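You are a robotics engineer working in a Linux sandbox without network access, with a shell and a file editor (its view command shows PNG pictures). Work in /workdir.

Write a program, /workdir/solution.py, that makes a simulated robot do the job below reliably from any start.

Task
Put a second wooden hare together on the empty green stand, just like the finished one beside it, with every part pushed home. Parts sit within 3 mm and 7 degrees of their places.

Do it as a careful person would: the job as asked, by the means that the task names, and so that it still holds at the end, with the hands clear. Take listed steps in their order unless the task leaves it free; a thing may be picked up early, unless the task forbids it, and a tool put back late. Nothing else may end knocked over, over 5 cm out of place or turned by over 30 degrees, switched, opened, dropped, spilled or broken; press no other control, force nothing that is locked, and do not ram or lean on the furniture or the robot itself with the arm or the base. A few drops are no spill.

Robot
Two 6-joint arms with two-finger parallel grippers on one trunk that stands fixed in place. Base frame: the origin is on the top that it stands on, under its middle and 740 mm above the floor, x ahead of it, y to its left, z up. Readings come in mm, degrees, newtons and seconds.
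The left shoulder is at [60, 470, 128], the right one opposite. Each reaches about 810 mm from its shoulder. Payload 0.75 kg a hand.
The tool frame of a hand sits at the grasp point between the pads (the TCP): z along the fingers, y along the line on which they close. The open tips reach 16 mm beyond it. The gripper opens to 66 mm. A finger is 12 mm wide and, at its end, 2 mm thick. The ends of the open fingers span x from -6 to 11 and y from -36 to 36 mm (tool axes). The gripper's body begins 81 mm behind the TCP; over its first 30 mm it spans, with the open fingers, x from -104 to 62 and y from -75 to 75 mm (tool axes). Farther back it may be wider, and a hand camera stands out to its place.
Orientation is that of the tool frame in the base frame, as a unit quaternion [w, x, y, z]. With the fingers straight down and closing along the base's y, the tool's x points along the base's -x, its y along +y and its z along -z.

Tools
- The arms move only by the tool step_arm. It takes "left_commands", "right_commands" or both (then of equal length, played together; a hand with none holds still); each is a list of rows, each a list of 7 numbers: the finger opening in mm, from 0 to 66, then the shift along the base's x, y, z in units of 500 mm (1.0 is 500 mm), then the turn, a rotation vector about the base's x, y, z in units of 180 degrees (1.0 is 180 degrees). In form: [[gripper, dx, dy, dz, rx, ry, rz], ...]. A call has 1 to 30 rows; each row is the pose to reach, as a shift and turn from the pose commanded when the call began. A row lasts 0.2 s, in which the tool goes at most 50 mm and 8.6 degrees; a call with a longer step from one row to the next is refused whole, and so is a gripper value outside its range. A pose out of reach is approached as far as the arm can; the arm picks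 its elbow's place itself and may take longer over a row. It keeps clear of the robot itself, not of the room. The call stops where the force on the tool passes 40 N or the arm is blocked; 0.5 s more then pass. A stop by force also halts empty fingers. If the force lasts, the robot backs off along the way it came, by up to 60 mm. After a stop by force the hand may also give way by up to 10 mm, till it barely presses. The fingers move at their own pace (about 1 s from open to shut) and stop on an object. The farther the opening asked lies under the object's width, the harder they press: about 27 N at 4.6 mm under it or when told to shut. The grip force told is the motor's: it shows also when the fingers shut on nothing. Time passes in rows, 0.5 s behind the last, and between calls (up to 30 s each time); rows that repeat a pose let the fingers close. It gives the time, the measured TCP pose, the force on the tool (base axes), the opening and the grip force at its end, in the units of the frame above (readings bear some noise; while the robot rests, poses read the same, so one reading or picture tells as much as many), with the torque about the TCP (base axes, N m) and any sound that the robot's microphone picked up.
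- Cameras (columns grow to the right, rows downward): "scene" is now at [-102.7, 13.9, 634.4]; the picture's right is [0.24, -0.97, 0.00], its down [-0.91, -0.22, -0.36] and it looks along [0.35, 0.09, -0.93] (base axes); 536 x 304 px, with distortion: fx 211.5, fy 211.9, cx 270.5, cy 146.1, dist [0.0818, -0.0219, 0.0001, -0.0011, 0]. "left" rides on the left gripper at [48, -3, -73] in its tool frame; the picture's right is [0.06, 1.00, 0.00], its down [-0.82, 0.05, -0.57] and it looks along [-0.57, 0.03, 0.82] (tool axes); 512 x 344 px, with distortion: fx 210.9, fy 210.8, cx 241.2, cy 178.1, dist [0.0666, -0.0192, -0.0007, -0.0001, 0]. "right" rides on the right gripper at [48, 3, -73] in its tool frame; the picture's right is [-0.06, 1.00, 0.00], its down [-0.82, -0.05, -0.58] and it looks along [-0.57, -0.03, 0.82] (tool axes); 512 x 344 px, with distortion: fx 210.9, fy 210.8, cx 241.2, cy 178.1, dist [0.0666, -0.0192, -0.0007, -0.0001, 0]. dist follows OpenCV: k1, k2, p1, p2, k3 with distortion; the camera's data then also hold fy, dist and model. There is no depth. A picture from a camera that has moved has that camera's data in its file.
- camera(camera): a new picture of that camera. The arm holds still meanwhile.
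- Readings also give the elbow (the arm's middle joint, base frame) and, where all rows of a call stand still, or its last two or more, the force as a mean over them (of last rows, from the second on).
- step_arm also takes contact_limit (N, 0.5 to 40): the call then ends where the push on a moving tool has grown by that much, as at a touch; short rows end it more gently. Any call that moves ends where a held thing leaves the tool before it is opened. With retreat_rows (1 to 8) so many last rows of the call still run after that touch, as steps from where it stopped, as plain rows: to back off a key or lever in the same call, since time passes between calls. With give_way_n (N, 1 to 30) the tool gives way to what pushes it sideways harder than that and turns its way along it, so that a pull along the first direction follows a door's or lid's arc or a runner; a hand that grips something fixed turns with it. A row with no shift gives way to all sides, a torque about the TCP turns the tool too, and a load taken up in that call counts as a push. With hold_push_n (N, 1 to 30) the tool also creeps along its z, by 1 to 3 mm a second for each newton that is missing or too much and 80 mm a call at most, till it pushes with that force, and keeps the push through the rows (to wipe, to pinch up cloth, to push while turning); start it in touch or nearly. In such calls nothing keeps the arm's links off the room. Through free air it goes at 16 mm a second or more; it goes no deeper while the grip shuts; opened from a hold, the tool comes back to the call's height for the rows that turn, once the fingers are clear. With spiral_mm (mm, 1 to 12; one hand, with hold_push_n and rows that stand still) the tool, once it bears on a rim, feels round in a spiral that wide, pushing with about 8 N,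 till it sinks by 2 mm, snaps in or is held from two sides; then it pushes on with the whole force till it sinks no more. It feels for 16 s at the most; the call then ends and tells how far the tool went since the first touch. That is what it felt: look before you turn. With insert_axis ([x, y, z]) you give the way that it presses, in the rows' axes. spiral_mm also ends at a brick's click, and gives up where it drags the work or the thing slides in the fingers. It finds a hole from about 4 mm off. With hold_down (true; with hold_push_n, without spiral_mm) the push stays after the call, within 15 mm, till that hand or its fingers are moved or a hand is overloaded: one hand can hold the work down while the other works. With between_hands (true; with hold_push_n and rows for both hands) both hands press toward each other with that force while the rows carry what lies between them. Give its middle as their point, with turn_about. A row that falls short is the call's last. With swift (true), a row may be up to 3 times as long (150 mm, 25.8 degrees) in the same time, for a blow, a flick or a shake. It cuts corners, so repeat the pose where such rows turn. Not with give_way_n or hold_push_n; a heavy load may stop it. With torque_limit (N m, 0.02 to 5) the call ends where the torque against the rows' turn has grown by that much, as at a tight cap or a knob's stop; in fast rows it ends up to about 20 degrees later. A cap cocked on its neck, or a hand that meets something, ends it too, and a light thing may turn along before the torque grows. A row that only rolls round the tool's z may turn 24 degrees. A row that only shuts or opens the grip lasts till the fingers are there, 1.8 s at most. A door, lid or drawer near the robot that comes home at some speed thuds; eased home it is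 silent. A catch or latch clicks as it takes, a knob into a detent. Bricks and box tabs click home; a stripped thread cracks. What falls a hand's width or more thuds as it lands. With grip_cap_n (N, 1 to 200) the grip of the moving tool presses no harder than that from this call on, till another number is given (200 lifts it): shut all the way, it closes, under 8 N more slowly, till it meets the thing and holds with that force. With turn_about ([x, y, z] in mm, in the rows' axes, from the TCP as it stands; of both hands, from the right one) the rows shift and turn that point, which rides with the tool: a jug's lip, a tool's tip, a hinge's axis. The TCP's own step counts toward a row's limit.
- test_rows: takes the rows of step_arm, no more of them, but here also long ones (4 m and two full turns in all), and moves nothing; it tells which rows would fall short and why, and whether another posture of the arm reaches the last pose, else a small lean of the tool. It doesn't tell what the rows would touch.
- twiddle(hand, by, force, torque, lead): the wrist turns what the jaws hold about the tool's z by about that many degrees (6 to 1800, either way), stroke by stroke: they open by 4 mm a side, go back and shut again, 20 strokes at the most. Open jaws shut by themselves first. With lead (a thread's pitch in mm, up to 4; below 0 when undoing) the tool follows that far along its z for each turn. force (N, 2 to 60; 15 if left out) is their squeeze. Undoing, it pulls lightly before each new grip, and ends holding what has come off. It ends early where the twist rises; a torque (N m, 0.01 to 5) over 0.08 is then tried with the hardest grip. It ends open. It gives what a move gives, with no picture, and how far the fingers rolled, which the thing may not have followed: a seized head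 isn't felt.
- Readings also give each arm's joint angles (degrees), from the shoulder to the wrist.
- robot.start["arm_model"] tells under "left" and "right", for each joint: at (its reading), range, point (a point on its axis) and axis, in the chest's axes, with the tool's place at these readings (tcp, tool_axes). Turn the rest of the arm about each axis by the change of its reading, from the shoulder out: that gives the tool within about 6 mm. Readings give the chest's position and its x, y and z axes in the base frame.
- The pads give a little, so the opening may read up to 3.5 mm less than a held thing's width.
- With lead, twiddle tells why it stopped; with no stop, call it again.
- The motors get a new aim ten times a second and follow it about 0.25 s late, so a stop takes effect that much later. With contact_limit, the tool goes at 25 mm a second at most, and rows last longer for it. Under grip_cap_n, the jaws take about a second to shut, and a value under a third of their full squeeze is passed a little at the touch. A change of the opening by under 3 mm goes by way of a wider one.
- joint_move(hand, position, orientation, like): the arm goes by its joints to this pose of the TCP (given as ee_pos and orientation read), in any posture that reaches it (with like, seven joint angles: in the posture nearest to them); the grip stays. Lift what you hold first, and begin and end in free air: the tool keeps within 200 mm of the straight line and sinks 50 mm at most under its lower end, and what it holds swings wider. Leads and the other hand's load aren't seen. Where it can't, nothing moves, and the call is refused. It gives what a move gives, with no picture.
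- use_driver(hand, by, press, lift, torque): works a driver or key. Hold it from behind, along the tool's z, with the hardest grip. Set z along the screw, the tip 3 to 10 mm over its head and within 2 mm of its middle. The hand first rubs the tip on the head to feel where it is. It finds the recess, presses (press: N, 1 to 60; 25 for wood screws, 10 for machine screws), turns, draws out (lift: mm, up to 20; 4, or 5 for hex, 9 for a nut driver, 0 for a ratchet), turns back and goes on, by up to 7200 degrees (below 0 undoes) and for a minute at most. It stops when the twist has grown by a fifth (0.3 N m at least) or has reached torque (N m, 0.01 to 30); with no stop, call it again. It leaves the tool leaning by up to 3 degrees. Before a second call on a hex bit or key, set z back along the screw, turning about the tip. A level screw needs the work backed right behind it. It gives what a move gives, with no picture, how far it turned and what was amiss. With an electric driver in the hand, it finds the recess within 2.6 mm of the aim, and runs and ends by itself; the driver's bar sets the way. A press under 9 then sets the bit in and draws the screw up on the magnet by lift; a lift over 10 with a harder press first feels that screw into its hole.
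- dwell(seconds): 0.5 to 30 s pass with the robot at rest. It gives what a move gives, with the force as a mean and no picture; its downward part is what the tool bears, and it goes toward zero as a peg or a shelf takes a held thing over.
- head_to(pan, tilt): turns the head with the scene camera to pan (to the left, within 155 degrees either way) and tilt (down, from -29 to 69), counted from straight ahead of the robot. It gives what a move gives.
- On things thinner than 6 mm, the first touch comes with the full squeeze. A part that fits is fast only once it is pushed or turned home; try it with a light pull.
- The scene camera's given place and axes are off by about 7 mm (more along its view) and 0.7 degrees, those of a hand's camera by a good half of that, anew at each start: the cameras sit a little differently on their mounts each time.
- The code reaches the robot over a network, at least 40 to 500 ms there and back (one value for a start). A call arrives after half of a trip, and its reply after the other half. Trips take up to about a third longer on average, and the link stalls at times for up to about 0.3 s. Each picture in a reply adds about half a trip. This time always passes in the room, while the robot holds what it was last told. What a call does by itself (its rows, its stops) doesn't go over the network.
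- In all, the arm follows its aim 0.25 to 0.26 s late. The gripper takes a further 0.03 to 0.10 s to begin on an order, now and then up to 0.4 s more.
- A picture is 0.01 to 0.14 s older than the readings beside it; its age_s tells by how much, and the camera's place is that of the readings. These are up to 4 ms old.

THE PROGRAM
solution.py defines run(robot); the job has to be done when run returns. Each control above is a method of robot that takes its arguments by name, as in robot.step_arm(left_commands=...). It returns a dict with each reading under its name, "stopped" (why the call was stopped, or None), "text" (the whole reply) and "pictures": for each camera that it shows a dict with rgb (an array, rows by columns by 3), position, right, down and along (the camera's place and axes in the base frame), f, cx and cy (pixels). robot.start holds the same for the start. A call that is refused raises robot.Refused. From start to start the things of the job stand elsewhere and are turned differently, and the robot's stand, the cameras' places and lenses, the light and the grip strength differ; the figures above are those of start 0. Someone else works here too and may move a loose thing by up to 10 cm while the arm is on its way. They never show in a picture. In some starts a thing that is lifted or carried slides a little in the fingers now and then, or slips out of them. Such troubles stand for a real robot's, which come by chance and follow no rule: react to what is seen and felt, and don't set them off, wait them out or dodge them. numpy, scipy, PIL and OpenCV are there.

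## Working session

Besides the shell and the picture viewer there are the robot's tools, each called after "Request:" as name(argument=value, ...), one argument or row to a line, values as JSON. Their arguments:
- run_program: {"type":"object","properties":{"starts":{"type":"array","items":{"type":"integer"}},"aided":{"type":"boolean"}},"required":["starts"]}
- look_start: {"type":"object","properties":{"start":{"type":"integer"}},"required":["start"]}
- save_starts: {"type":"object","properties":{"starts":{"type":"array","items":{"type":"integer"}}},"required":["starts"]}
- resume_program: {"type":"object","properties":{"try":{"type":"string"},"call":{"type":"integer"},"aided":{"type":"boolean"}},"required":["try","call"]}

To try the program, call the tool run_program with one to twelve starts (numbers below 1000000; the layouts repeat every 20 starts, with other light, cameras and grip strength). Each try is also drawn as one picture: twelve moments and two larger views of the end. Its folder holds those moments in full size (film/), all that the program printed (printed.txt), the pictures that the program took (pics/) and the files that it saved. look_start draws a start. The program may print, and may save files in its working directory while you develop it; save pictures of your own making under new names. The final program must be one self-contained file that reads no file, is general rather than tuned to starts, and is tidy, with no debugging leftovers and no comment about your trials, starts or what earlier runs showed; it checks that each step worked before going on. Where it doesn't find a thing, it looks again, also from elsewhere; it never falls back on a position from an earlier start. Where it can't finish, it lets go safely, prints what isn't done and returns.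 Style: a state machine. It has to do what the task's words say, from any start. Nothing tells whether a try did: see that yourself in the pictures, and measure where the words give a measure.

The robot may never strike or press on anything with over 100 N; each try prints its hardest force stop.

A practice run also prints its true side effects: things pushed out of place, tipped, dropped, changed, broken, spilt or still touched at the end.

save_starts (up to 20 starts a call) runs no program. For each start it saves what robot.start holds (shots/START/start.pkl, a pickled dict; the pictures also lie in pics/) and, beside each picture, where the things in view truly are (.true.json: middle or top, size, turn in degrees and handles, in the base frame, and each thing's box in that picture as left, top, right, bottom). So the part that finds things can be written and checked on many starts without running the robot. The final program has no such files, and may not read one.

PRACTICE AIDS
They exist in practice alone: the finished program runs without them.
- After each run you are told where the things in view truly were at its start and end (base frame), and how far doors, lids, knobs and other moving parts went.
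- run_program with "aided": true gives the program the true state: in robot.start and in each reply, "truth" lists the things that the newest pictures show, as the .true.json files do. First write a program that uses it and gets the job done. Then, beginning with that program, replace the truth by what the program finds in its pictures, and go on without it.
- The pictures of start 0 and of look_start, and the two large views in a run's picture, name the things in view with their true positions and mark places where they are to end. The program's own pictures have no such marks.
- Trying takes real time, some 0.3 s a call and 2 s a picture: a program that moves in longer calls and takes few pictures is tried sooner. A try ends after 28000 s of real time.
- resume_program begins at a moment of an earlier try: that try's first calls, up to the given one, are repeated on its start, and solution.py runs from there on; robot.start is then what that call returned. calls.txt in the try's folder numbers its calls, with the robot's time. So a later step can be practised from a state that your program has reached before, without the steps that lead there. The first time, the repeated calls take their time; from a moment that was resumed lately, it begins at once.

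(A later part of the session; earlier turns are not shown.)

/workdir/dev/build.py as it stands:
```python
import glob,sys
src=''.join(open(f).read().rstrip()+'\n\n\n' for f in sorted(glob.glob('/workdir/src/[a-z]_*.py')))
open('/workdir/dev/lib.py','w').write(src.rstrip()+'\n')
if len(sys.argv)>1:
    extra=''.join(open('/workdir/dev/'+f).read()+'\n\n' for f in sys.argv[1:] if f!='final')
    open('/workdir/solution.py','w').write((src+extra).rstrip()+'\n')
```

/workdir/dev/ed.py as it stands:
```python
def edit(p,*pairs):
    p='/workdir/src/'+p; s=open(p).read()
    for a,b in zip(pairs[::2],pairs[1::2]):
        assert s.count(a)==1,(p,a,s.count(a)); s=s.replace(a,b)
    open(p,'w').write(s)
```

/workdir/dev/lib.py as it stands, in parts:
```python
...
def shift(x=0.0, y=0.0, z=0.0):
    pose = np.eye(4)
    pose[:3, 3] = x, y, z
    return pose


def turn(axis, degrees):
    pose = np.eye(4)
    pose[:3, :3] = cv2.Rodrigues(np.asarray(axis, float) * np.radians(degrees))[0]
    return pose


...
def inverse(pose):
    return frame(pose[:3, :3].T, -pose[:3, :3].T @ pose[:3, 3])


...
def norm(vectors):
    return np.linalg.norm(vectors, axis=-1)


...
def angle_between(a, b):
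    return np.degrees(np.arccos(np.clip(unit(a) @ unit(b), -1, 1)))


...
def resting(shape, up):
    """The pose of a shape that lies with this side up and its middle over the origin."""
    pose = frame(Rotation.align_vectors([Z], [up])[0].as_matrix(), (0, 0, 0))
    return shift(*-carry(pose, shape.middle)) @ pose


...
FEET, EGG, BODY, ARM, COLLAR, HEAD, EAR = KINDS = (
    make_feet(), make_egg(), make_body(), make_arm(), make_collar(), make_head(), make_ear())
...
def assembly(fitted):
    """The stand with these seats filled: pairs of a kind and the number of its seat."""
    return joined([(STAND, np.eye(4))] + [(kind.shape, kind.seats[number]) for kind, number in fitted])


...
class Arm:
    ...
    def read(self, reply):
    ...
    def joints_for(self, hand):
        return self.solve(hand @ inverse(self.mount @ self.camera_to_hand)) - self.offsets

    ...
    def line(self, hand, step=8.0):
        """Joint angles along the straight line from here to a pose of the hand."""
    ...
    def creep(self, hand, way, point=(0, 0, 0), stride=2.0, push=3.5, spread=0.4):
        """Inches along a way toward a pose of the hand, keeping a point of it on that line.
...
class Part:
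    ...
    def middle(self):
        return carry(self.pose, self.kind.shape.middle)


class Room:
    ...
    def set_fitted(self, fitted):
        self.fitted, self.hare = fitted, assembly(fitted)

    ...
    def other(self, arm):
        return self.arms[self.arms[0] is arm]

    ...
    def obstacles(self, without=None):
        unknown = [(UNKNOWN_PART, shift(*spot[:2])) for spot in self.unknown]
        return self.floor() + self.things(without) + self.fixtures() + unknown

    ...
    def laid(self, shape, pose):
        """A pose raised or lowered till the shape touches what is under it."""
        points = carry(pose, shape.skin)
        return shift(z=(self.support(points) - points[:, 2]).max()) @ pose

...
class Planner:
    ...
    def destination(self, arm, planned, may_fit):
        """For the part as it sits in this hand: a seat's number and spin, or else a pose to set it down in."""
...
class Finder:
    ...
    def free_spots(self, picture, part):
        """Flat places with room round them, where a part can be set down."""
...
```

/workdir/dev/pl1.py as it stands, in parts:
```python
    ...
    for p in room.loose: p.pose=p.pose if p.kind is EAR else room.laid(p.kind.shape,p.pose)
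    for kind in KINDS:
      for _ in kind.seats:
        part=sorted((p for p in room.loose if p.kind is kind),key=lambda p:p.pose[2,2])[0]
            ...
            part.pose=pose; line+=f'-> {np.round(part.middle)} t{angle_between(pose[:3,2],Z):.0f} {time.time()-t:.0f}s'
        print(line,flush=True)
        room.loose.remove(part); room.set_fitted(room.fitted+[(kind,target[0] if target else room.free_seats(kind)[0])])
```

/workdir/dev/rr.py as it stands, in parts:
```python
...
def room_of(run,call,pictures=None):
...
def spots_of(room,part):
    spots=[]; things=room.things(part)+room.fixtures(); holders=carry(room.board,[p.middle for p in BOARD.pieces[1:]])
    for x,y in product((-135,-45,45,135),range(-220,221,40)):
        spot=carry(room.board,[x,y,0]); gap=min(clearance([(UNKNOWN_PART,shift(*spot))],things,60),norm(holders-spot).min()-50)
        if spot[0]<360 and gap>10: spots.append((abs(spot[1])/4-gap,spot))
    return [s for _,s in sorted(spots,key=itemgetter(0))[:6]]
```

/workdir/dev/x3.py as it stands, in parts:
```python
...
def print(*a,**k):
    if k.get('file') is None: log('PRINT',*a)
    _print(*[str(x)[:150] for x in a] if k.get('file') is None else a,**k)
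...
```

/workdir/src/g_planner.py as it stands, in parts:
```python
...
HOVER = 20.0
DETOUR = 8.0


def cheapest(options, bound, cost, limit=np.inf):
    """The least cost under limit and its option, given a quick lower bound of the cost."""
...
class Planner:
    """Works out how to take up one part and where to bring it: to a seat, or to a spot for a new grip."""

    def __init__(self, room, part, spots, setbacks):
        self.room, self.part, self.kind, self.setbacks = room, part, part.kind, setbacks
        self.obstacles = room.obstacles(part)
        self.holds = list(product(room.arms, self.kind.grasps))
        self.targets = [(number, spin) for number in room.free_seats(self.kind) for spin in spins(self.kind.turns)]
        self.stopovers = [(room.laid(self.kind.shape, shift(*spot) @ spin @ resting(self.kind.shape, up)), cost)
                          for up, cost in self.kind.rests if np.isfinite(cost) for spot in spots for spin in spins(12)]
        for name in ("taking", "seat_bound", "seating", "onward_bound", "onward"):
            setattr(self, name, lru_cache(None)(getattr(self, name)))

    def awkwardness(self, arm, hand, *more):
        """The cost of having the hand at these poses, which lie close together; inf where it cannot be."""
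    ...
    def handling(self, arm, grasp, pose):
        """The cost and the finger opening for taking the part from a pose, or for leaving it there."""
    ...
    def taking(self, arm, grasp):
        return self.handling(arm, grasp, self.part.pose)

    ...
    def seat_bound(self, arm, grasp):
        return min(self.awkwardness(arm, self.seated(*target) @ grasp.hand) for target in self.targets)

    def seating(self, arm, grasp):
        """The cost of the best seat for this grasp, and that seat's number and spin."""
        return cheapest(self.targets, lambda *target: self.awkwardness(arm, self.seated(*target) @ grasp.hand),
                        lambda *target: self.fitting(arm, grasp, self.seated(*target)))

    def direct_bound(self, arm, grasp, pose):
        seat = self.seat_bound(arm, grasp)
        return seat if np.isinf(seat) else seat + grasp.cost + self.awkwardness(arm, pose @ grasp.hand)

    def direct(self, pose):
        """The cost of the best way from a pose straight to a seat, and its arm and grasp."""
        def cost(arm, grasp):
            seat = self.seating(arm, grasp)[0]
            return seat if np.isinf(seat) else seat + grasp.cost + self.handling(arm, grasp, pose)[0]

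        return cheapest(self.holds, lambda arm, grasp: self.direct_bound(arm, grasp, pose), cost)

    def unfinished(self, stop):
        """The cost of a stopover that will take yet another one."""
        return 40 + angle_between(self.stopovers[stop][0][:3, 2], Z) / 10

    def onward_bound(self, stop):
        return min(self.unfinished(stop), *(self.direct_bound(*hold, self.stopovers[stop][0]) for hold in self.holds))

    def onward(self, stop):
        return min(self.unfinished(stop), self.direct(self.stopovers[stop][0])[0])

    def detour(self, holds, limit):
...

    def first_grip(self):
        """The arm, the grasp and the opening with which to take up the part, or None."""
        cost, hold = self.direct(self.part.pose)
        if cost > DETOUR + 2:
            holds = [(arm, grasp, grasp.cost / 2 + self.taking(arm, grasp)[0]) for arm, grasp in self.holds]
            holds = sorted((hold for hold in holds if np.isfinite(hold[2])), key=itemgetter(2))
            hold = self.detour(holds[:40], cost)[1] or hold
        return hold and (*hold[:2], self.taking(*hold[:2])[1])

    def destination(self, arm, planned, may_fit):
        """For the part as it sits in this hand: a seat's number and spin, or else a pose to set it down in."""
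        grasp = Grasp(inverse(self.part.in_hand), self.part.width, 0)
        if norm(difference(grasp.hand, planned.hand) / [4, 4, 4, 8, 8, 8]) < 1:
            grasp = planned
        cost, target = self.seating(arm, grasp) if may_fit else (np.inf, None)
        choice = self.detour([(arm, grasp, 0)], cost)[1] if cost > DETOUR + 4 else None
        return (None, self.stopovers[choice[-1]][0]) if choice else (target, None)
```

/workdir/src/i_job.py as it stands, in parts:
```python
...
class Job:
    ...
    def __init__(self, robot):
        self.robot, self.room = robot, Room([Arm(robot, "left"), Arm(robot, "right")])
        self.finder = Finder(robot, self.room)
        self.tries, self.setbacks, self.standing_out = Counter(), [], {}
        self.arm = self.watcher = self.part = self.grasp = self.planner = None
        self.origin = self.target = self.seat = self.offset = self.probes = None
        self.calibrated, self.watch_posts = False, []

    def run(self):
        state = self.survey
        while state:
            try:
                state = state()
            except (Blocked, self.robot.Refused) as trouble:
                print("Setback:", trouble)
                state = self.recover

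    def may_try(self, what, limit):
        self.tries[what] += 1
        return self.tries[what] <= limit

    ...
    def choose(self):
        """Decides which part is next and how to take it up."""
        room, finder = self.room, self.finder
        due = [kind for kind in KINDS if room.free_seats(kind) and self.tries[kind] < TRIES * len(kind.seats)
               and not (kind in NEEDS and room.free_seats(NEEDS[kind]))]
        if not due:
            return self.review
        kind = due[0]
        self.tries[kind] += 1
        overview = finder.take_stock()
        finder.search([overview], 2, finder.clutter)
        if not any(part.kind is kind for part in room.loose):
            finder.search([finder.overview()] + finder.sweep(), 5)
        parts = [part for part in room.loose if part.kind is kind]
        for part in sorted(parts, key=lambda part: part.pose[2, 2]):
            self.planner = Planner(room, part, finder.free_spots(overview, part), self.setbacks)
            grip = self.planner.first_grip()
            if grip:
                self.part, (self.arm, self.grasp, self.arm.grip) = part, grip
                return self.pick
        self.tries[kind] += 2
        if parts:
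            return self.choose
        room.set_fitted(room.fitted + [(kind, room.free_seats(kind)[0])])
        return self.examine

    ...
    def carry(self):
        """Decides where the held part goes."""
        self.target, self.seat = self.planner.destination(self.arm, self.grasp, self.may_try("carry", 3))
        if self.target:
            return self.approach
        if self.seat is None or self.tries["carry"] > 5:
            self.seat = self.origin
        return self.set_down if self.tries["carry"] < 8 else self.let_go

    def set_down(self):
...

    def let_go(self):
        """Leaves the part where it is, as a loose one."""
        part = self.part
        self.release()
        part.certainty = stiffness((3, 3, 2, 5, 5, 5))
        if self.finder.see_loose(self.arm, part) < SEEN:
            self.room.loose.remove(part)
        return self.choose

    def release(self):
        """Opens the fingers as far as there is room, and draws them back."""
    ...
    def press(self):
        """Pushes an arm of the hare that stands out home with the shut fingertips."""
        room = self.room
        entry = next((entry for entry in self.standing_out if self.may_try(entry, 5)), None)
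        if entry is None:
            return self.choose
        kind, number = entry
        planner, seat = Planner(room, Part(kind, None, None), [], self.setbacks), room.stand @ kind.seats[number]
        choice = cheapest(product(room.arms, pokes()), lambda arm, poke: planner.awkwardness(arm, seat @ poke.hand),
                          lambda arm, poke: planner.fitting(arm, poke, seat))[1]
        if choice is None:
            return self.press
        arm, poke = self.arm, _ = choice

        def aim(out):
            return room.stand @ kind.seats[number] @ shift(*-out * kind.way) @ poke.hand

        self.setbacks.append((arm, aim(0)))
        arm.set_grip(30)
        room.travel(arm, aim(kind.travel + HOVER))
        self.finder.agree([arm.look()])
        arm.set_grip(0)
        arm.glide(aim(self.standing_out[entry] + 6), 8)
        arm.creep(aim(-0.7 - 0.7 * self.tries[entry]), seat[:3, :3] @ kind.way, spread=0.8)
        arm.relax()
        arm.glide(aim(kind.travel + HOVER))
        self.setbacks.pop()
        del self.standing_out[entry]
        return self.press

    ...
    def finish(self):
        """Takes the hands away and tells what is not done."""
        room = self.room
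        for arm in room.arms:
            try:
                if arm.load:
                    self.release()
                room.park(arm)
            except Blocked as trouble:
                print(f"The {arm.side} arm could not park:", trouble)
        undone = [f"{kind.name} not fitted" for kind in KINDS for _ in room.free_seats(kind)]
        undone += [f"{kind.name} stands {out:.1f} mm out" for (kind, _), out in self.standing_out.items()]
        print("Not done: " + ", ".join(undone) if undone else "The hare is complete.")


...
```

```bash
cd /workdir/dev; sleep 60; cat pa.log; cat hooks.py x3.py fake.py ed.py
```

```text
== layout 5 [190.  20.]
feet   [ 144. -279.   10.] t0 | r w42 g0.0 take0.6 seat0.0 1s
egg    [ 244. -120.   28.] t0 | l w26 g0.0 take0.0 seat0.0 1s
body   [368.  85.  32.] t90 | l w44 g2.2 take0.9 -> [330.   0.  42.] t0 3s | l w44 g0.0 take0.0 seat0.0 0s
arm    [ 72. -94.   8.] t89 | r w9 g10.2 take0.0 -> [330.   0.   9.] t90 16s | l w9 g8.0 take0.0 -> [330.   0.   9.] t90 23s | l w9 g5.8 take0.0 -> [330.   0.  20.] t0 2s | r w17 g0.0 take0.0 seat0.2 0s
arm    [ 48. 178.  20.] t0 | l w17 g0.0 take0.4 seat0.3 0s
collar [ 171. -178.   10.] t0 | r w30 g0.0 take0.0 seat0.0 0s
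head   [ 331. -201.   17.] t0 | r w46 g0.0 take0.0 seat0.0 0s
ear    [150. 128.  39.] t0 | l w6 g0.0 take0.0 seat0.0 0s
ear    [150. 180.  39.] t0 | l w6 g0.2 take0.0 seat0.0 0s
== layout 6 [240.  20.]
feet   [358.  30.  10.] t7 | l w42 g0.0 take0.0 seat0.0 0s
egg    [115. 263.  22.] t0 | l w26 g0.0 take0.0 seat0.0 1s
body   [ 97. 145.  42.] t0 | l w44 g0.0 take0.0 seat0.0 0s
# ================= dev hooks
import pickle, time, traceback
np.set_printoptions(suppress=True,linewidth=220,precision=2)
LOG=open('log.txt','w'); SAVED=[]; NCALL=[0]; FITS=[]; EXTRA={}; T0=time.process_time()
def log(*a): print(f'[{NCALL[0]}]',*a,file=LOG,flush=True)
def pstr(T): return f'{np.round(T[:3,3],1)} h{heading(T):.1f} t{angle_between(T[:3,2],Z):.1f}'
class Spy:
    def __init__(s,robot): s._r=robot; s.start=robot.start; s.Refused=robot.Refused; s.truth=None; s.camera_name='start'; s.time=0
    def __getattr__(s,name):
        def f(**k):
            if NCALL[0]>CAP[0]: raise SystemError('call cap')
            r=getattr(s._r,name)(**k); NCALL[0]+=1
            if name=='step_arm': MOVES.append((NCALL[0],k,{a:b for a,b in r.items() if a not in('text','pictures','truth')}))
            s.time=r.get('time',s.time)
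            if r.get('stopped'): log('   STOPPED',r['stopped'])
            if any(w in r.get('text','') for w in ('sound','click','thud','heard')): log('   SOUND',r['text'][-120:].replace('\n','|'))
            if name=='camera': s.truth=r.get('truth'); s.camera_name=k['camera']
            return r
        return f
_init=Picture.__init__
def init(self,data,*a,**k):
    _init(self,data,*a,**k); self.index=len(SAVED); self.side=SPY[0].camera_name
    SAVED.append(dict(rgb=cv2.imencode('.png',data['rgb'])[1],focus=self.focus,centre=self.centre,lens=self.lens,joints=None,opening=None,side=self.side,call=NCALL[0],pose=self.pose,truth=SPY[0].truth,hand=None))
Picture.__init__=init
_place=Arm.place
def place(self,p):
    _place(self,p); SAVED[p.index].update(joints=p.joints,opening=p.opening,pose=p.pose,hand=p.pose@self.camera_to_hand); return p
Arm.place=place
SPY=[]; MOVES=[]; CAP=[1050]
NAMES={'hare feet':FEET,'hare body':BODY,'hare arm':ARM,'bow collar':COLLAR,'hare head':HEAD,'hare ear':EAR,'peg egg':EGG}
def dump(room):
    pickle.dump(dict(pics=SAVED,moves=MOVES,start={a:b for a,b in SPY[0].start.items() if a!='pictures'},fits=FITS,cal={a.side:(a.offsets,a.mount,a.camera_to_hand) for a in room.arms},board=room.board,stand=room.stand,model=room.model,**EXTRA),open('dump.pkl','wb'))
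    import resource; log('cpu',time.process_time()-T0,'rss',resource.getrusage(0).ru_maxrss//1024)
_overview=Finder.overview
def overview(self,*a,**k):
    p=_overview(self,*a,**k); SAVED[p.index].update(pose=p.pose); return p
Finder.overview=overview
_thread=Arm.thread
def thread(self,hand,way,point,depth,push):
    f=self.follow; line=[]
    def g(path,*a,**k):
        b=self.joints; f(path,*a,**k); d=difference(self.hand,hand,point); s=d[:3]-(d[:3]@way)*way
        line.append(f"{''.join(str(i+1) for i in range(6) if abs(path[0][i]-b[i])>1e-3)}:{-d[:3]@way:.1f}/{norm(s):.1f}/F{-self.force@way:.0f}")
    self.follow=g
    try: _thread(self,hand,way,point,depth,push)
    finally: del self.follow
    log('   thread',depth,' '.join(line),f'strain {norm(self.strain):.1f}')
Arm.thread=thread
def note(tag,name,pose,pics,score=0,count=0):
    FITS.append(dict(tag=tag,name=name,pose=pose,score=score,count=count,pics=[p.index for p in pics],call=NCALL[0]))
def shape_name(shape):
    for k in KINDS:
        if shape is k.shape: return k.name
    if shape is STAND: return 'stand'
    if shape is BOARD: return 'board'
    if shape is FINISHED_HARE: return 'model'
    return getattr(shape,'label',None)
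_assembly=assembly
def assembly(fitted):
    s=_assembly(fitted); s.label=tuple((k.name,n) for k,n in fitted); return s
LAST={}; Idx=namedtuple('Idx','index')
_fit_together=fit_together
def fit_together(pictures,guesses,*a,**k):
    R=_fit_together(pictures,guesses,*a,**k)
    for r,g in zip(R,guesses): LAST[id(r.pose)]=(r,g[0],[Idx(p.index) for p in pictures])
    while len(LAST)>200: LAST.pop(next(iter(LAST)))
    return R
def wrap(cls,name,after=None,before=None):
    f=getattr(cls,name)
    def g(self,*a,**k):
        b=before(self,*a,**k) if before else None
        t=time.process_time(); r=f(self,*a,**k)
        if after: after(self,r,b,time.process_time()-t,*a,**k)
        return r
    g.__name__=name; setattr(cls,name,g)
def scored(tag,pose):
    e=LAST.get(id(pose))
    if not e: return '-'
    r,shape,pics=e; note(tag,shape_name(shape),r.pose,pics,r.score,r.count); return f'{r.score:.2f}/{r.count} pic{[p.index for p in pics]}'
_best_fit=best_fit; BEST=[]
def best_fit(*a,**k):
    r=_best_fit(*a,**k); BEST.append(r); del BEST[:-3]; return r
def state_log(name):
    def before(job,*a,**k):
        log(f'== {name} t={job.room.arms[0].robot.time:.0f} cpu={time.process_time()-T0:.0f}',job.part.kind.name if job.part and name not in('choose','review','finish') else '')
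    def after(job,r,b,dt,*a,**k):
        if name=='survey' and job.room.stand is not None: log('  stand',pstr(job.room.stand),'board',pstr(job.room.board),'model',pstr(job.room.model),[a.offsets for a in job.room.arms],'loose',[a.looseness[1:3] for a in job.room.arms])
        if name=='choose' and r==job.pick: log('  ->',job.part.kind.name,pstr(job.part.pose),job.arm.side,'w',job.grasp.width,'open',job.arm.grip,'cost',round(job.grasp.cost,1),round(job.planner.taking(job.arm,job.grasp)[0],1),'z',(job.part.pose@job.grasp.hand)[:3,2])
        if name=='carry': log('  ->',job.target and (job.target[0],round(heading(job.target[1]))),job.seat is not None and pstr(job.seat))
    wrap(Job,name,after,before)
for n in 'survey choose pick carry set_down let_go approach line_up enter push_home check examine press review recover finish'.split(): state_log(n)
wrap(Finder,'identify',lambda s,r,b,dt,pics,kind,pt: log('   identify',kind.name,'at',np.round(pt),pstr(r.pose),scored('id',r.pose),f'{dt:.1f}s'))
wrap(Finder,'identify_propped',lambda s,r,b,dt,pics,kind,pt: log('   identify propped',kind.name,pstr(r.pose),scored('idp',r.pose),r.score>0,f'{dt:.1f}s'))
wrap(Finder,'inspect',lambda s,r,b,dt,pt,kinds: log('  inspect',r))
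wrap(Finder,'take_stock',lambda s,r,b,dt: log('  stock pic',r.index,'lost',[(p.kind.name,np.round(p.middle)) for p in b if p not in s.room.loose],'missing',[k.name for k in s.room.missing()]),lambda s:list(s.room.loose))
wrap(Finder,'see_loose',lambda s,r,b,dt,arm,part: log(f'   loose {r>FAINT}',difference(part.pose,b,part.kind.shape.middle),scored('loose',BEST[-1].pose)),lambda s,arm,part:part.pose)
def held_after(s,r,b,dt,pics,part):
    note('held',part.kind.name,part.pose,pics)
    fs=[e[0] for e in list(LAST.values())[-40:] if e[1] is part.kind.shape and [p.index for p in e[2]]==[p.index for p in pics]]
    log('   held',difference(part.in_hand,b,part.kind.shape.middle),' '.join(f'{f.score:.2f}/{f.count}' for f in fs),f'pic{[p.index for p in pics]} w{pics[-1].opening:.1f} {dt:.1f}s')
wrap(Finder,'see_held',held_after,lambda s,pics,part:part.in_hand)
wrap(Finder,'see_peg',lambda s,r,b,dt,pics,egg,o: log(f'   peg {heading(inverse(b)@egg.pose):.1f} {BEST[-1].score:.2f}/{BEST[-1].count} now {(heading(egg.pose)+45)%90-45:.1f} true',[(t['yaw']+45)%90-45 for t in SPY[0].truth or [] if t['name']=='peg egg']),lambda s,pics,egg,o:egg.pose)
wrap(Finder,'find_hare',lambda s,r,b,dt,pic,o: log('   hare',*((difference(r,b),scored('hare',r)) if r is not None else (False,pic.index)),f'{dt:.1f}s'),lambda s,pic,o:s.room.stand)
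def agree_after(s,r,b,dt,pics,others=()):
    for p in r:
        d=SAVED[p.index]; d.update(pose=p.pose,hand=p.pose@p.arm.camera_to_hand)
        if p.bystanders: d['holder']=(p.bystanders[0][1],s.room.other(p.arm).opening)
        for f in FITS[-8:]:
            if f['tag']=='hare' and f['pics']==[p.index]: f['pose']=s.room.stand
wrap(Finder,'agree',agree_after)
def seat_after(s,r,b,dt,arm,w,n):
    (base,bs,pics),(held,hs,_)=list(LAST.values())[-2:]
    note('base',shape_name(bs),base.pose,pics,base.score,base.count); note('held',shape_name(hs),held.pose,pics,held.score,held.count)
    log(f'   joint base {base.score:.2f}/{base.count}',difference(r,s.room.stand@arm.load.kind.seats[n]),f'held {held.score:.2f}/{held.count} {dt:.1f}s')
wrap(Finder,'see_seat',seat_after)
wrap(Finder,'post_watcher',lambda s,r,b,dt,arm,pt,*a: log('   watcher',r and (np.round(r.camera_at(r.joints)[:3,3]-pt),'own',np.round(arm.camera_at(arm.joints)[:3,3]-pt)),f'{dt:.1f}s'))
wrap(Finder,'judge',lambda s,r,b,dt,pics,kind,n: log('   judge',kind.name,n,f'out {r[1]:.2f}',scored('judge',r[0].pose),f'{dt:.1f}s'))
wrap(Job,'sight',lambda j,r,b,dt: log(f'  sight out {r[0]:.2f} aside {r[1]} turn {rotation_vector(inverse(j.seat)@j.part.pose)}'))
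wrap(Arm,'creep',lambda a,r,b,dt,*x,**k: log(f'   creep left {r:.1f} strain {a.strain} calls {NCALL[0]-b} F {a.force}'),lambda a,*x,**k:NCALL[0])
wrap(Arm,'set_grip',lambda a,r,b,dt,o: log(f'   grip {o:.1f} -> {a.opening:.1f}'))
wrap(Room,'go',lambda s,r,b,dt,arm,goal,*m: EXTRA.setdefault('go',[]).append(difference(arm.hand,arm.hand_at(goal))))
_print=print
def print(*a,**k):
    if k.get('file') is None: log('PRINT',*a)
    _print(*[str(x)[:150] for x in a] if k.get('file') is None else a,**k)
def run(robot):
    spy=Spy(robot); SPY.append(spy); job=Job(spy)
    try: job.run()
    except Exception: log(traceback.format_exc()); print('EXC',traceback.format_exc()[-300:])
    finally:
        for d in SAVED: d['tint']=job.finder.head_tint if d['side']=='scene' else job.room.arms[d['side']=='right'].tint
        dump(job.room)
"""Offline smoke test: python fake.py LAYOUT [slip=CALL] ; runs /workdir/solution.py (dev build) on a crude kinematic fake in /tmp/fake_LAYOUT"""
import sys,os,pickle,json,importlib.util
n=int(sys.argv[1]); OPT=dict(a.split('=') for a in sys.argv[2:])
os.makedirs(f'/workdir/runs/fake_start{n}',exist_ok=True); os.chdir(f'/workdir/runs/fake_start{n}')
import sim; from sim import *
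spec=importlib.util.spec_from_file_location('sol','/workdir/solution.py'); sol=importlib.util.module_from_spec(spec); spec.loader.exec_module(sol)
COL=np.array([[58, 103, 51], [127, 47, 43], [95, 64, 43], [190, 156, 66], [191, 188, 188], [84, 90, 101], [30, 28, 20], [144, 94, 105], [36, 35, 34], [116, 118, 101], [146, 125, 97]],float)
rng=np.random.default_rng(n)
class Fake:
    class Refused(Exception): pass
    def __init__(s):
        s.start=FakeRobot(n).start; s.room=make_room(n); s.t=0; s.calls=0
        for p in s.room.loose: p.pose=p.pose if p.kind is EAR else s.room.laid(p.kind.shape,p.pose)
        for p in s.room.loose:
            if p.kind is EAR: p.pose=min((s.room.board@k for k in RACK_SLOTS),key=lambda T:norm(T[:3,3]-p.pose[:3,3]))
        s.arms={a.side:a for a in s.room.arms}
        for a in s.room.arms: a.read(s.start); a.cmd=a.tool(a.joints-a.sag(a.joints)); a.held=None; a.f=np.zeros(3)
        s.head=Picture(s.start['pictures']['scene']).pose; s.pan=s.start['head pan, tilt'][0]; s.head0=(s.head,s.pan)
    def reply(s,stopped=None):
        r=dict(stopped=stopped,text='',time=s.t)
        for k,a in s.arms.items():
            T=a.tool(a.joints); r[k+'_ee_pos']=T[:3,3]; r[k+'_orientation']=np.roll(Rotation.from_matrix(T[:3,:3]).as_quat(),1)
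            r[k+'_joint angles']=np.insert(a.joints,2,0); r[k+'_gripper_width']=a.opening; r[k+'_force']=a.f
        return r
    def seat(s,p):
        for seat in p.kind.seats:
            for sp in spins(p.kind.turns):
                T=s.room.stand@seat@sp; d=difference(p.pose,T); way=T[:3,:3]@p.kind.way; out=-d[:3]@way
                if out<p.kind.travel and norm(np.cross(d[:3],way))<12 and norm(d[3:])<46: yield T,way,out,norm(np.cross(d[:3],way))<1.3 and norm(d[3:])<4
    def step_arm(s,**k):
        s.calls+=1; stopped=None
        for side,a in s.arms.items():
            rows=k.get(side+'_commands')
            if not rows: continue
            assert len(rows)<=30; last=np.zeros(6); c0=a.cmd; s.t+=.7+.2*len(rows)
            for r in rows:
                d=np.r_[np.array(r[1:4])*500,np.array(r[4:])*180]; e=difference(nudge(c0,d),nudge(c0,last)); last=d
                if norm(e[:3])>50 or norm(e[3:])>8.6 or np.isnan(d).any(): raise s.Refused('row too long')
                a.cmd=nudge(c0,d); q=a.solve(a.cmd); q=q+a.sag(q)
                if not np.isnan(q).any(): a.joints=np.clip(a.joints,q-.85*a.play(a.joints),q+.85*a.play(a.joints))
            a.f=np.zeros(3); p=a.held
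            if p:
                p.pose=a.hand@p.grip; push=(s.room.laid(p.kind.shape,p.pose)[2,3]-p.pose[2,3])*Z; fits=list(s.seat(p))
                if fits:
                    T,way,out,ok=max(fits,key=lambda f:f[3]); p.inside=ok or getattr(p,'inside',False); push=way*min(0,out-(0 if p.inside else p.kind.travel-.7))
                else: p.inside=False; push=push*(push[2]>0)
                if norm(push)>0: a.joints=a.joints_for(shift(*push)@a.hand); a.f=push*1.4; p.pose=a.hand@p.grip
                if s.calls>=int(OPT.get('slip',1e9)) and p.pose[2,3]>100 and not fits:
                    OPT.pop('slip'); up=p.kind.rests[int(OPT.get('rest',-1))][0]; p.pose=s.room.laid(p.kind.shape,shift(330,-90)@turn(Z,rng.uniform(0,360))@resting(p.kind.shape,up)); a.held=None; stopped='the held thing left the tool'
            g=rows[-1][0]
            if a.held and g>a.opening:
                p=a.held; a.held=None; fits=[f for f in s.seat(p) if p.inside]
                if fits: p.pose=fits[0][0]@shift(*-p.kind.way*(2 if p.kind is ARM else 0))
                else:
                    up=max((u for u,_ in p.kind.rests),key=lambda u:(p.pose[:3,:3]@unit(u))[2]); tilt=Rotation.align_vectors([Z],[p.pose[:3,:3]@unit(up)])[0].as_rotvec(degrees=True)
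                    p.pose=s.room.laid(p.kind.shape,nudge(p.pose,np.r_[0,0,0,tilt],p.kind.shape.middle))
            if not a.held and g<a.opening:
                for p in s.room.loose:
                    L=carry(inverse(a.hand)@p.pose,p.kind.shape.skin); L=L[(np.abs(L[:,0])<8)&(L[:,2]<2)&(L[:,2]>-25)]
                    if len(L)>2 and np.abs(L[:,1]).max()<a.opening/2 and np.ptp(L[:,1])>g:
                        a.held=p; p.grip=shift(y=-(L[:,1].max()+L[:,1].min())/2)@inverse(a.hand)@p.pose; a.opening=np.ptp(L[:,1])-.8; p.inside=False; break
            if not a.held: a.opening=g
            if g==0 and not a.held:
                for p in s.room.loose:
                    if p.kind is ARM and clearance(a.shapes()[:1],[(ARM.shape,p.pose)])<.5:
                        for T,*_ in s.seat(p): p.pose=T
        return s.reply(stopped)
    def head_to(s,pan,tilt): s.head=turn(Z,pan-s.head0[1])@s.head0[0]; return s.reply()
    def camera(s,camera):
        d=dict(s.start['pictures'][camera]); p=Picture(d); p.pose=s.head if camera=='scene' else s.arms[camera].camera_at(s.arms[camera].joints); eye=p.pose[:3,3]
        H,W=d['rgb'].shape[:2]; im=np.zeros((H*3,W*3,3),np.uint8); im[:]=COL[OAK]; items=[]
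        things=[(BOARD,s.room.board),(STAND,s.room.stand),(FINISHED_HARE,s.room.model)]+[(q.kind.shape,q.pose) for q in s.room.loose]
        for a in s.room.arms: things+=a.shapes()[:2 if a.side==camera else 4]
        for sh,T in things:
            P=carry(T,sh.points)
            for i,pc in enumerate(sh.pieces):
                Q=P[pc.corners]; rank=(0 if pc.paint==GREY else 1 if pc.paint==GREEN else 2,-norm(carry(T,pc.middle)-eye)-(15 if pc.paint==WOOD else 0))
                marks=[(P[m.corners],m.paint) for m in sh.marks if m.piece==i and np.mean(np.sum(unit(eye-P[m.corners])*(m.normals@T[:3,:3].T),1))>.1]
                if pc.paint==GREY: Q=carry(T,level(grid(345,5)[:,:2].clip([-95,-330],[95,330]),6))
                items.append((rank,[(Q,pc.paint)]+marks))
        for _,polys in sorted(items,key=itemgetter(0)):
            for Q,paint in polys:
                Q=Q[carry(inverse(p.pose),Q)[:,2]>5]
                if len(Q)>2: cv2.fillConvexPoly(im,cv2.convexHull(np.int32((p.pixels(Q).clip(-3000,3000)*3+1)*8)),tuple(COL[paint]),shift=3)
        d['rgb']=(cv2.GaussianBlur(cv2.resize(im,(W,H),interpolation=cv2.INTER_AREA),(0,0),.7)+rng.normal(0,2,(H,W,3))).clip(0,255).astype(np.uint8)
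        d.update(position=eye,right=p.pose[:3,0],down=p.pose[:3,1],along=p.pose[:3,2]); s.t+=.3
        return dict(stopped=None,text='',pictures={camera:d})
f=Fake(); sol.run(f)
print('layout',n,'calls',f.calls,'t',round(f.t),'unseated',[p.kind.name for p in f.room.loose if not any(x[2]<1 and x[3] for x in f.seat(p))])
def edit(p,*pairs):
    p='/workdir/src/'+p; s=open(p).read()
    for a,b in zip(pairs[::2],pairs[1::2]):
        assert s.count(a)==1,(p,a,s.count(a)); s=s.replace(a,b)
    open(p,'w').write(s)
```

```bash
cd /workdir/dev; export OMP_NUM_THREADS=1; cat pa.log | tail -52; python - <<'E'
from ed import edit
edit('g_planner.py',
'''DETOUR = 8.0
''','''# Costs of setting a part down for a new grip: once, and of having to do so a second and a third time.
DETOUR, SECOND_DETOUR, THIRD_DETOUR = 8.0, 30.0, 60.0
''',
'''    def __init__(self, room, part, spots, setbacks):
        self.room, self.part, self.kind, self.setbacks = room, part, part.kind, setbacks
''','''    def __init__(self, room, part, spots=(), setbacks=(), due=True):
        self.room, self.part, self.kind, self.setbacks, self.due = room, part, part.kind, setbacks, due
''',
'''    def direct_bound(self, arm, grasp, pose):
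        seat = self.seat_bound(arm, grasp)
        return seat if np.isinf(seat) else seat + grasp.cost + self.awkwardness(arm, pose @ grasp.hand)

    def direct(self, pose):
        """The cost of the best way from a pose straight to a seat, and its arm and grasp."""
        def cost(arm, grasp):
            seat = self.seating(arm, grasp)[0]
            return seat if np.isinf(seat) else seat + grasp.cost + self.handling(arm, grasp, pose)[0]

        return cheapest(self.holds, lambda arm, grasp: self.direct_bound(arm, grasp, pose), cost)

    def unfinished(self, stop):
        """The cost of a stopover that will take yet another one."""
        return 40 + angle_between(self.stopovers[stop][0][:3, 2], Z) / 10

    def onward_bound(self, stop):
        return min(self.unfinished(stop), *(self.direct_bound(*hold, self.stopovers[stop][0]) for hold in self.holds))

    def onward(self, stop):
        return min(self.unfinished(stop), self.direct(self.stopovers[stop][0])[0])
''','''    def direct(self):
        """The cost of the best way straight to a seat, and its arm and grasp."""
        def bound(arm, grasp):
            return grasp.cost + self.seat_bound(arm, grasp) + self.awkwardness(arm, self.part.pose @ grasp.hand)

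        def cost(arm, grasp):
            seat = self.seating(arm, grasp)[0]
            return seat if np.isinf(seat) else seat + grasp.cost + self.taking(arm, grasp)[0]

        return cheapest(self.holds, bound, cost)

    @cached_property
    def upright_holds(self):
        """The holds in which the part can be turned upright, each with the cost of getting it into a seat."""
        return [(arm, grasp, grasp.cost + min(self.seating(arm, grasp)[0], SECOND_DETOUR))
                for arm, grasp in self.holds if np.isfinite(self.seat_bound(arm, grasp))]

    def onward_bound(self, stop):
        pose = self.stopovers[stop][0]
        return min([THIRD_DETOUR] + [rest + self.awkwardness(arm, pose @ grasp.hand) for arm, grasp, rest in self.upright_holds])

    def onward(self, stop):
        """The cost of the way on from a stopover."""
        pose = self.stopovers[stop][0]
        return min(THIRD_DETOUR, cheapest(self.upright_holds, lambda arm, grasp, rest: rest + self.awkwardness(arm, pose @ grasp.hand),
                                          lambda arm, grasp, rest: rest + self.handling(arm, grasp, pose)[0], THIRD_DETOUR)[0])
''',
'''        cost, hold = self.direct(self.part.pose)
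''','''        cost, hold = self.direct() if self.due else (np.inf, None)
''',
'''if may_fit else (np.inf, None)''','''if may_fit and self.due else (np.inf, None)''',
'''    def first_grip(self):''','''    def boxed_in(self):
        """Whether the hare will be in the way of taking up the part, once it has grown up to the part's turn."""
        hare = assembly([(kind, number) for kind in KINDS[:KINDS.index(self.kind) + 1] for number in range(len(kind.seats))][:-1])
        grown = Planner(self.room, self.part)
        grown.obstacles.append((hare, self.room.stand))
        return all(grown.taking(*hold)[0] > 10 for hold in self.holds)

    def first_grip(self):''')
edit('i_job.py',
'''            except (Blocked, self.robot.Refused) as trouble:
                print("Setback:", trouble)
                state = self.recover
''','''            except (Blocked, self.robot.Refused, ValueError, np.linalg.LinAlgError) as trouble:
                print("Setback:", trouble)
                state = self.recover if state != self.finish else None
''',
'''        parts = [part for part in room.loose if part.kind is kind]
        for part in sorted(parts, key=lambda part: part.pose[2, 2]):
            self.planner = Planner(room, part, finder.free_spots(overview, part), self.setbacks)
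''','''        parts = sorted((part for part in room.loose if part.kind is kind), key=lambda part: part.pose[2, 2])
        others = [part for part in room.loose if part.kind is not kind and not part.engaged]
        boxed_in = [part for part in others if kind is BODY and self.tries[kind] < 4 and Planner(room, part).boxed_in()]
        in_the_way = [other for other in others if any(norm(other.middle - part.middle) < 90 for part in parts)]
        for part in boxed_in + parts + in_the_way:
            self.planner = Planner(room, part, finder.free_spots(overview, part), self.setbacks, part.kind is kind)
''',
'''        return self.set_down if self.tries["carry"] < 8 else self.let_go
''','''        return self.set_down if self.tries["carry"] < 8 else self.lower
''',
'''    def let_go(self):''','''    def lower(self):
        """Lowers the part straight down, where there is no way to a better spot."""
        arm, part = self.arm, self.part
        if self.may_try(("lower", part), 2):
            resting_place = self.room.laid(part.kind.shape, arm.hand @ part.in_hand)
            arm.creep(shift(z=-8) @ resting_place @ inverse(part.in_hand), -Z, stride=5, push=2.5, spread=1)
        return self.let_go

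    def let_go(self):''',
'''Planner(room, Part(kind, None, None), [], self.setbacks)''','''Planner(room, Part(kind, None, None), setbacks=self.setbacks)''',
'''                if arm.load:
                    self.release()
''','''                if arm.load:
                    self.lower()
                    self.release()
''')
s=open('pl1.py').read()
s=s.replace("    for kind in KINDS:\n","    t=time.time(); print('boxed',[p.kind.name for p in room.loose if p.kind in (ARM,COLLAR,HEAD) and Planner(room,p).boxed_in()],round(time.time()-t))\n    for kind in KINDS:\n")
s=s.replace("        print(line,flush=True)","        if line.count('|')!=1 or 'NO' in line: print(line,flush=True)")
open('pl1.py','w').write(s)
E
pkill -f pl1.py; python build.py; (python pl1.py 3 5 6 0 1 > pa.log 2>&1 &) ; python pl1.py 8 12 16 18 10 > pb.log 2>&1; cat pa.log pb.log
```

```text
== layout 5 [190.  20.]
feet   [ 144. -279.   10.] t0 | r w42 g0.0 take0.6 seat0.0 1s
egg    [ 244. -120.   28.] t0 | l w26 g0.0 take0.0 seat0.0 1s
body   [368.  85.  32.] t90 | l w44 g2.2 take0.9 -> [330.   0.  42.] t0 3s | l w44 g0.0 take0.0 seat0.0 0s
arm    [ 72. -94.   8.] t89 | r w9 g10.2 take0.0 -> [330.   0.   9.] t90 16s | l w9 g8.0 take0.0 -> [330.   0.   9.] t90 23s | l w9 g5.8 take0.0 -> [330.   0.  20.] t0 2s | r w17 g0.0 take0.0 seat0.2 0s
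arm    [ 48. 178.  20.] t0 | l w17 g0.0 take0.4 seat0.3 0s
collar [ 171. -178.   10.] t0 | r w30 g0.0 take0.0 seat0.0 0s
head   [ 331. -201.   17.] t0 | r w46 g0.0 take0.0 seat0.0 0s
ear    [150. 128.  39.] t0 | l w6 g0.0 take0.0 seat0.0 0s
ear    [150. 180.  39.] t0 | l w6 g0.2 take0.0 seat0.0 0s
== layout 6 [240.  20.]
feet   [358.  30.  10.] t7 | l w42 g0.0 take0.0 seat0.0 0s
egg    [115. 263.  22.] t0 | l w26 g0.0 take0.0 seat0.0 1s
body   [ 97. 145.  42.] t0 | l w44 g0.0 take0.0 seat0.0 0s
== layout 3 [190.  20.]
boxed [] 2
body   [   2. -199.   30.] t96 | r w44 g6.2 take0.2 -> [330.  -0.  32.] t90 26s | l w44 g1.0 take0.0 -> [330.   0.  42.] t0 5s | l w44 g0.0 take0.0 seat0.0 0s
arm    [ 218. -342.    8.] t89 | r w9 g5.8 take1.0 -> [330.   0.  20.] t0 5s | r w17 g0.0 take0.0 seat0.2 0s
== layout 5 [190.  20.]
boxed [] 1
body   [368.  85.  32.] t90 | l w44 g2.2 take0.9 -> [330.   0.  42.] t0 7s | l w44 g0.0 take0.0 seat0.0 0s
arm    [ 72. -94.   8.] t89 | r w9 g10.2 take0.0 -> [330.   0.   9.] t90 6s | r w9 g5.8 take0.0 -> [330.   0.  20.] t0 4s | r w17 g0.0 take0.0 seat0.2 0s
== layout 6 [240.  20.]
boxed [] 2
arm    [104.  52.   8.] t89 | r w9 g12.0 take2.0 -> [110. 120.   9.] t90 34s | l w9 g5.8 take0.3 -> [110.  80.  20.] t0 9s | l w17 g0.0 take0.0 seat0.0 0s
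== layout 0 [190.  20.]
boxed [] 2
body   [ 369. -247.   30.] t96 | r w44 g2.2 take0.0 -> [330. -80.  42.] t0 5s | r w44 g0.0 take0.0 seat0.0 0s
== layout 1 [240.  70.]
boxed [] 1
arm    [168. 201.  26.] t0 | l w9 g5.8 take0.0 -> [ 290. -110.   26.] t0 8s | l w17 g0.0 take0.0 seat0.0 0s
== layout 8 [190.  20.]
boxed ['arm'] 4
arm    [ 63. -20.   8.] t89 NO GRIP
== layout 12 [190.  70.]
boxed [] 2
body   [  33. -202.   30.] t96 | r w44 g4.0 take0.9 -> [330. -70.  32.] t90 21s | l w44 g2.2 take0.1 seat0.4 0s
== layout 16 [240.  70.]
boxed [] 1
arm    [366. 280.   9.] t90 | l w9 g6.8 take0.1 -> [110.  90.  20.] t0 16s | l w17 g0.0 take0.0 seat0.0 0s
== layout 18 [240.  70.]
boxed [] 1
arm    [367. 161.   9.] t90 | l w9 g8.0 take0.1 -> [ 110. -110.    9.] t90 27s | r w9 g6.2 take0.0 -> [200. -70.  26.] t0 39s | l w17 g0.0 take0.0 seat0.0 0s
== layout 10 [190.  20.]
boxed [] 1
body   [ 367. -241.   30.] t96 | r w44 g2.2 take0.0 -> [ 330. -160.   42.] t0 5s | r w44 g0.0 take0.0 seat0.0 0s
arm    [ 178. -190.   26.] t0 | r w17 g0.2 take0.0 -> [ 240. -120.   12.] t66 6s | l w17 g0.0 take0.0 seat0.3 0s
```

```bash
cd /workdir/dev; export OMP_NUM_THREADS=1; cat > pl5.py <<'E'
from rr import *
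D,room=room_of('020_start28',550)
part=min((p for p in room.loose if p.kind is ARM),key=lambda p:norm(p.middle[:2]-(63,-20)))
room.loose=[part]
room.set_fitted([(FEET,0),(EGG,0)])
def chain(room,part,due):
    for rep in range(4):
        t=time.time(); pl=Planner(room,part,spots_of(room,part),[],due or rep>0); g=pl.first_grip()
        if not g: print('NO GRIP'); break
        arm,grasp,opening=g; part.in_hand=inverse(grasp.hand); part.width=grasp.width; h=part.pose@grasp.hand
        target,pose=pl.destination(arm,grasp,True); part.in_hand=None
        print(f' | {arm.side[0]} w{grasp.width:.0f} g{grasp.cost:.1f} take{pl.taking(arm,grasp)} z{h[:3,2]} x{h[:3,0]} q{arm.joints_for(h)}',target and (target[0],pl.seating(arm,grasp)[0]),pose is not None and (pose[:3,3],angle_between(pose[:3,2],Z)),round(time.time()-t))
        if target or pose is None: break
        part.pose=pose
print(Planner(room,part).boxed_in()); chain(room,part,False)
for n in (0,1):
  room.set_fitted([(k,i) for k in KINDS[:-1] for i in range(len(k.seats))]+[(EAR,n)])
  for up in (X,-X):
    for yaw in (0,130):
        part=Part(EAR,room.laid(EAR.shape,shift(320,-90)@turn(Z,yaw)@resting(EAR.shape,up)),np.eye(6)); room.loose=[part]
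        print('ear',n,up,yaw); chain(room,part,True)
E
python pl5.py > pa.log 2>&1 &
python build.py hooks.py x3.py; time python fake.py 8 2>&1 | tail -5; wait; cat pa.log
```

```text
Not done: arm not fitted
layout 8 calls 353 t 708 unseated ['arm']
Still running in the background as job /tmp/bash_jobs.1000/1b18e7e1ffb4 (pid 786).
real	3m25.946s
user	3m22.908s
sys	0m0.918s
```

```bash
cd /workdir/dev; cat pa.log; grep -E '^\[[0-9]+\] (==|  ->|PRINT)' ../runs/fake_start8/log.txt | cut -c1-170 | sed -n 18,70p
```

```text
[167] == line_up t=262 cpu=95 egg
[170] == enter t=263 cpu=96 egg
[183] == push_home t=273 cpu=97 egg
[191] == check t=281 cpu=98 egg
[193] == choose t=281 cpu=98 
[197]   -> body [ 220.1 -114.     5.7] h-153.2 t0.1 right w 44 open 62 cost 0.0 0.0 z [-0.23 -0.12 -0.97]
[197] == pick t=291 cpu=108 body
[209] == carry t=307 cpu=109 body
[209]   -> (0, 0) False
[209] == approach t=307 cpu=109 body
[215] == line_up t=321 cpu=111 body
[218] == enter t=323 cpu=112 body
[231] == push_home t=332 cpu=113 body
[241] == check t=342 cpu=113 body
[243] == choose t=342 cpu=114 
[248]   -> arm [334.5   5.3  31. ] h19.5 t0.3 left w 17 open 35 cost 0.0 0.3 z [ 0.16 -0.47 -0.87]
[248] == pick t=353 cpu=120 arm
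[259] == carry t=366 cpu=120 arm
[259]   -> (0, 0) False
[259] == approach t=366 cpu=120 arm
[264] == line_up t=375 cpu=122 arm
[267] == enter t=376 cpu=123 arm
[280] == push_home t=386 cpu=124 arm
[295] == check t=400 cpu=124 arm
[297] == choose t=400 cpu=125 
[302] == choose t=411 cpu=130 
[304] == choose t=411 cpu=133 
[306] == choose t=411 cpu=137 
[308] == choose t=412 cpu=141 
[310] == choose t=412 cpu=145 
[312]   -> collar [ 158.7 -313.9   16.5] h-169.0 t17.9 right w 30 open 48 cost 0.2 0.0 z [ 0.05 -0.   -1.  ]
[312] == pick t=412 cpu=145 collar
[324] == carry t=428 cpu=146 collar
[324]   -> (0, 0) False
[324] == approach t=428 cpu=146 collar
[330] == line_up t=441 cpu=148 collar
[333] == enter t=443 cpu=149 collar
[346] == push_home t=453 cpu=150 collar
[358] == check t=464 cpu=151 collar
[360] == choose t=464 cpu=151 
[365]   -> head [ 317.9 -302.     0.3] h-125.0 t0.1 right w 46 open 64 cost 0.3 0.0 z [-0.09 -0.24 -0.97]
[365] == pick t=475 cpu=154 head
[376] == carry t=488 cpu=154 head
[376]   -> (0, 0) False
[376] == approach t=488 cpu=154 head
[381] == line_up t=499 cpu=156 head
[384] == enter t=501 cpu=157 head
[397] == push_home t=510 cpu=158 head
[406] == check t=519 cpu=159 head
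[408] == choose t=519 cpu=160 
[413]   -> ear [150.3 128.   19.4] h-0.0 t0.0 left w 6 open 24 cost 0.0 0.0 z [-0.   -0.26 -0.97]
[413] == pick t=530 cpu=162 ear
[428] == carry t=545 cpu=163 ear
```

```bash
cd /workdir/dev; grep -E 'identify arm|inspect|stock' ../runs/fake_start8/log.txt | cut -c1-170 | head -30; cat pa.log; ps aux | grep pl5 | head -2
```

```text
[57]   inspect True
[63]   inspect True
[68]   inspect True
[73]    identify arm at [ 216. -104.   18.] [ 195.7 -111.8   18.2] h-60.9 t65.7 0.22/126 pic[27, 28] 1.2s
[73]   inspect True
[78]    identify arm at [332.  12.  12.] [334.5   5.3  31. ] h19.5 t0.3 0.51/145 pic[29, 30] 1.5s
[78]   inspect True
[82]    identify arm at [ 68. -12.  12.] [ 74.1 -16.2   8.8] h16.1 t88.8 0.56/138 pic[31, 32] 1.3s
[82]   inspect True
[86]   inspect True
[90]   inspect True
[96]   inspect True
[99]   stock pic 39 lost [] missing []
[151]   stock pic 55 lost [] missing []
[197]   stock pic 71 lost [] missing []
[248]   stock pic 87 lost [] missing []
[302]   stock pic 103 lost [] missing []
[304]   stock pic 104 lost [] missing []
[306]   stock pic 105 lost [] missing []
[308]   stock pic 106 lost [] missing []
[310]   stock pic 107 lost [] missing []
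[312]   stock pic 108 lost [] missing []
[365]   stock pic 124 lost [] missing []
[413]   stock pic 140 lost [] missing []
[463]   stock pic 156 lost [] missing []
agent      835  0.0  0.0   4320  2644 ?        S    02:18   0:00 grep pl5
```

```bash
cd /workdir/dev; pkill -f pl5.py; export OMP_NUM_THREADS=1; sed -i 's/for n in (0,1):/for n in (0,):/; s/for yaw in (0,130):/for yaw in (130,):/' pl5.py; timeout 400 python -u pl5.py
```

```text
True
 | l w9 g12.0 take(np.float64(2.238068083059773), 27) z[-0.52 -0.1  -0.85] x[ 0.83  0.15 -0.53] q[  75.06   33.64   86.76   36.59   65.58 -110.99] None (array([337.26,  46.02,   8.55]), np.float64(89.99999999999999)) 5
 | l w9 g5.8 take(0.0, 27) z[-0.66 -0.38 -0.64] x[ 0.56  0.32 -0.77] q[  41.69   48.72   66.93   48.38   85.29 -121.31] (0, 0.0) False 0
ear 0 [1. 0. 0.] 130
 | r w16 g5.2 take(0.0, 34) z[-0.45  0.54 -0.71] x[ 0.45 -0.54 -0.71] q[  36.71   32.81   96.61   47.76   64.16 -118.9 ] None (array([316.61,  19.7 ,   2.95]), np.float64(89.99999999999999)) 86
 | r w16 g5.2 take(0.0, 34) z[-0.35  0.61 -0.71] x[ 0.35 -0.61 -0.71] q[  45.19   38.5    85.68   51.62   55.5  -103.92] None (array([316.61,  19.7 ,   2.95]), np.float64(89.99999999999999)) 87
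 | r w16 g5.2 take(0.0, 34) z[-0.35  0.61 -0.71] x[ 0.35 -0.61 -0.71] q[  45.19   38.5    85.68   51.62   55.5  -103.92] None (array([316.61,  19.7 ,   2.95]), np.float64(89.99999999999999)) 91
 | r w16 g5.2 take(0.0, 34) z[-0.35  0.61 -0.71] x[ 0.35 -0.61 -0.71] q[  45.19   38.5    85.68   51.62   55.5  -103.92] None (array([316.61,  19.7 ,   2.95]), np.float64(89.99999999999999)) 91
ear 0 [-1. -0. -0.] 130
```

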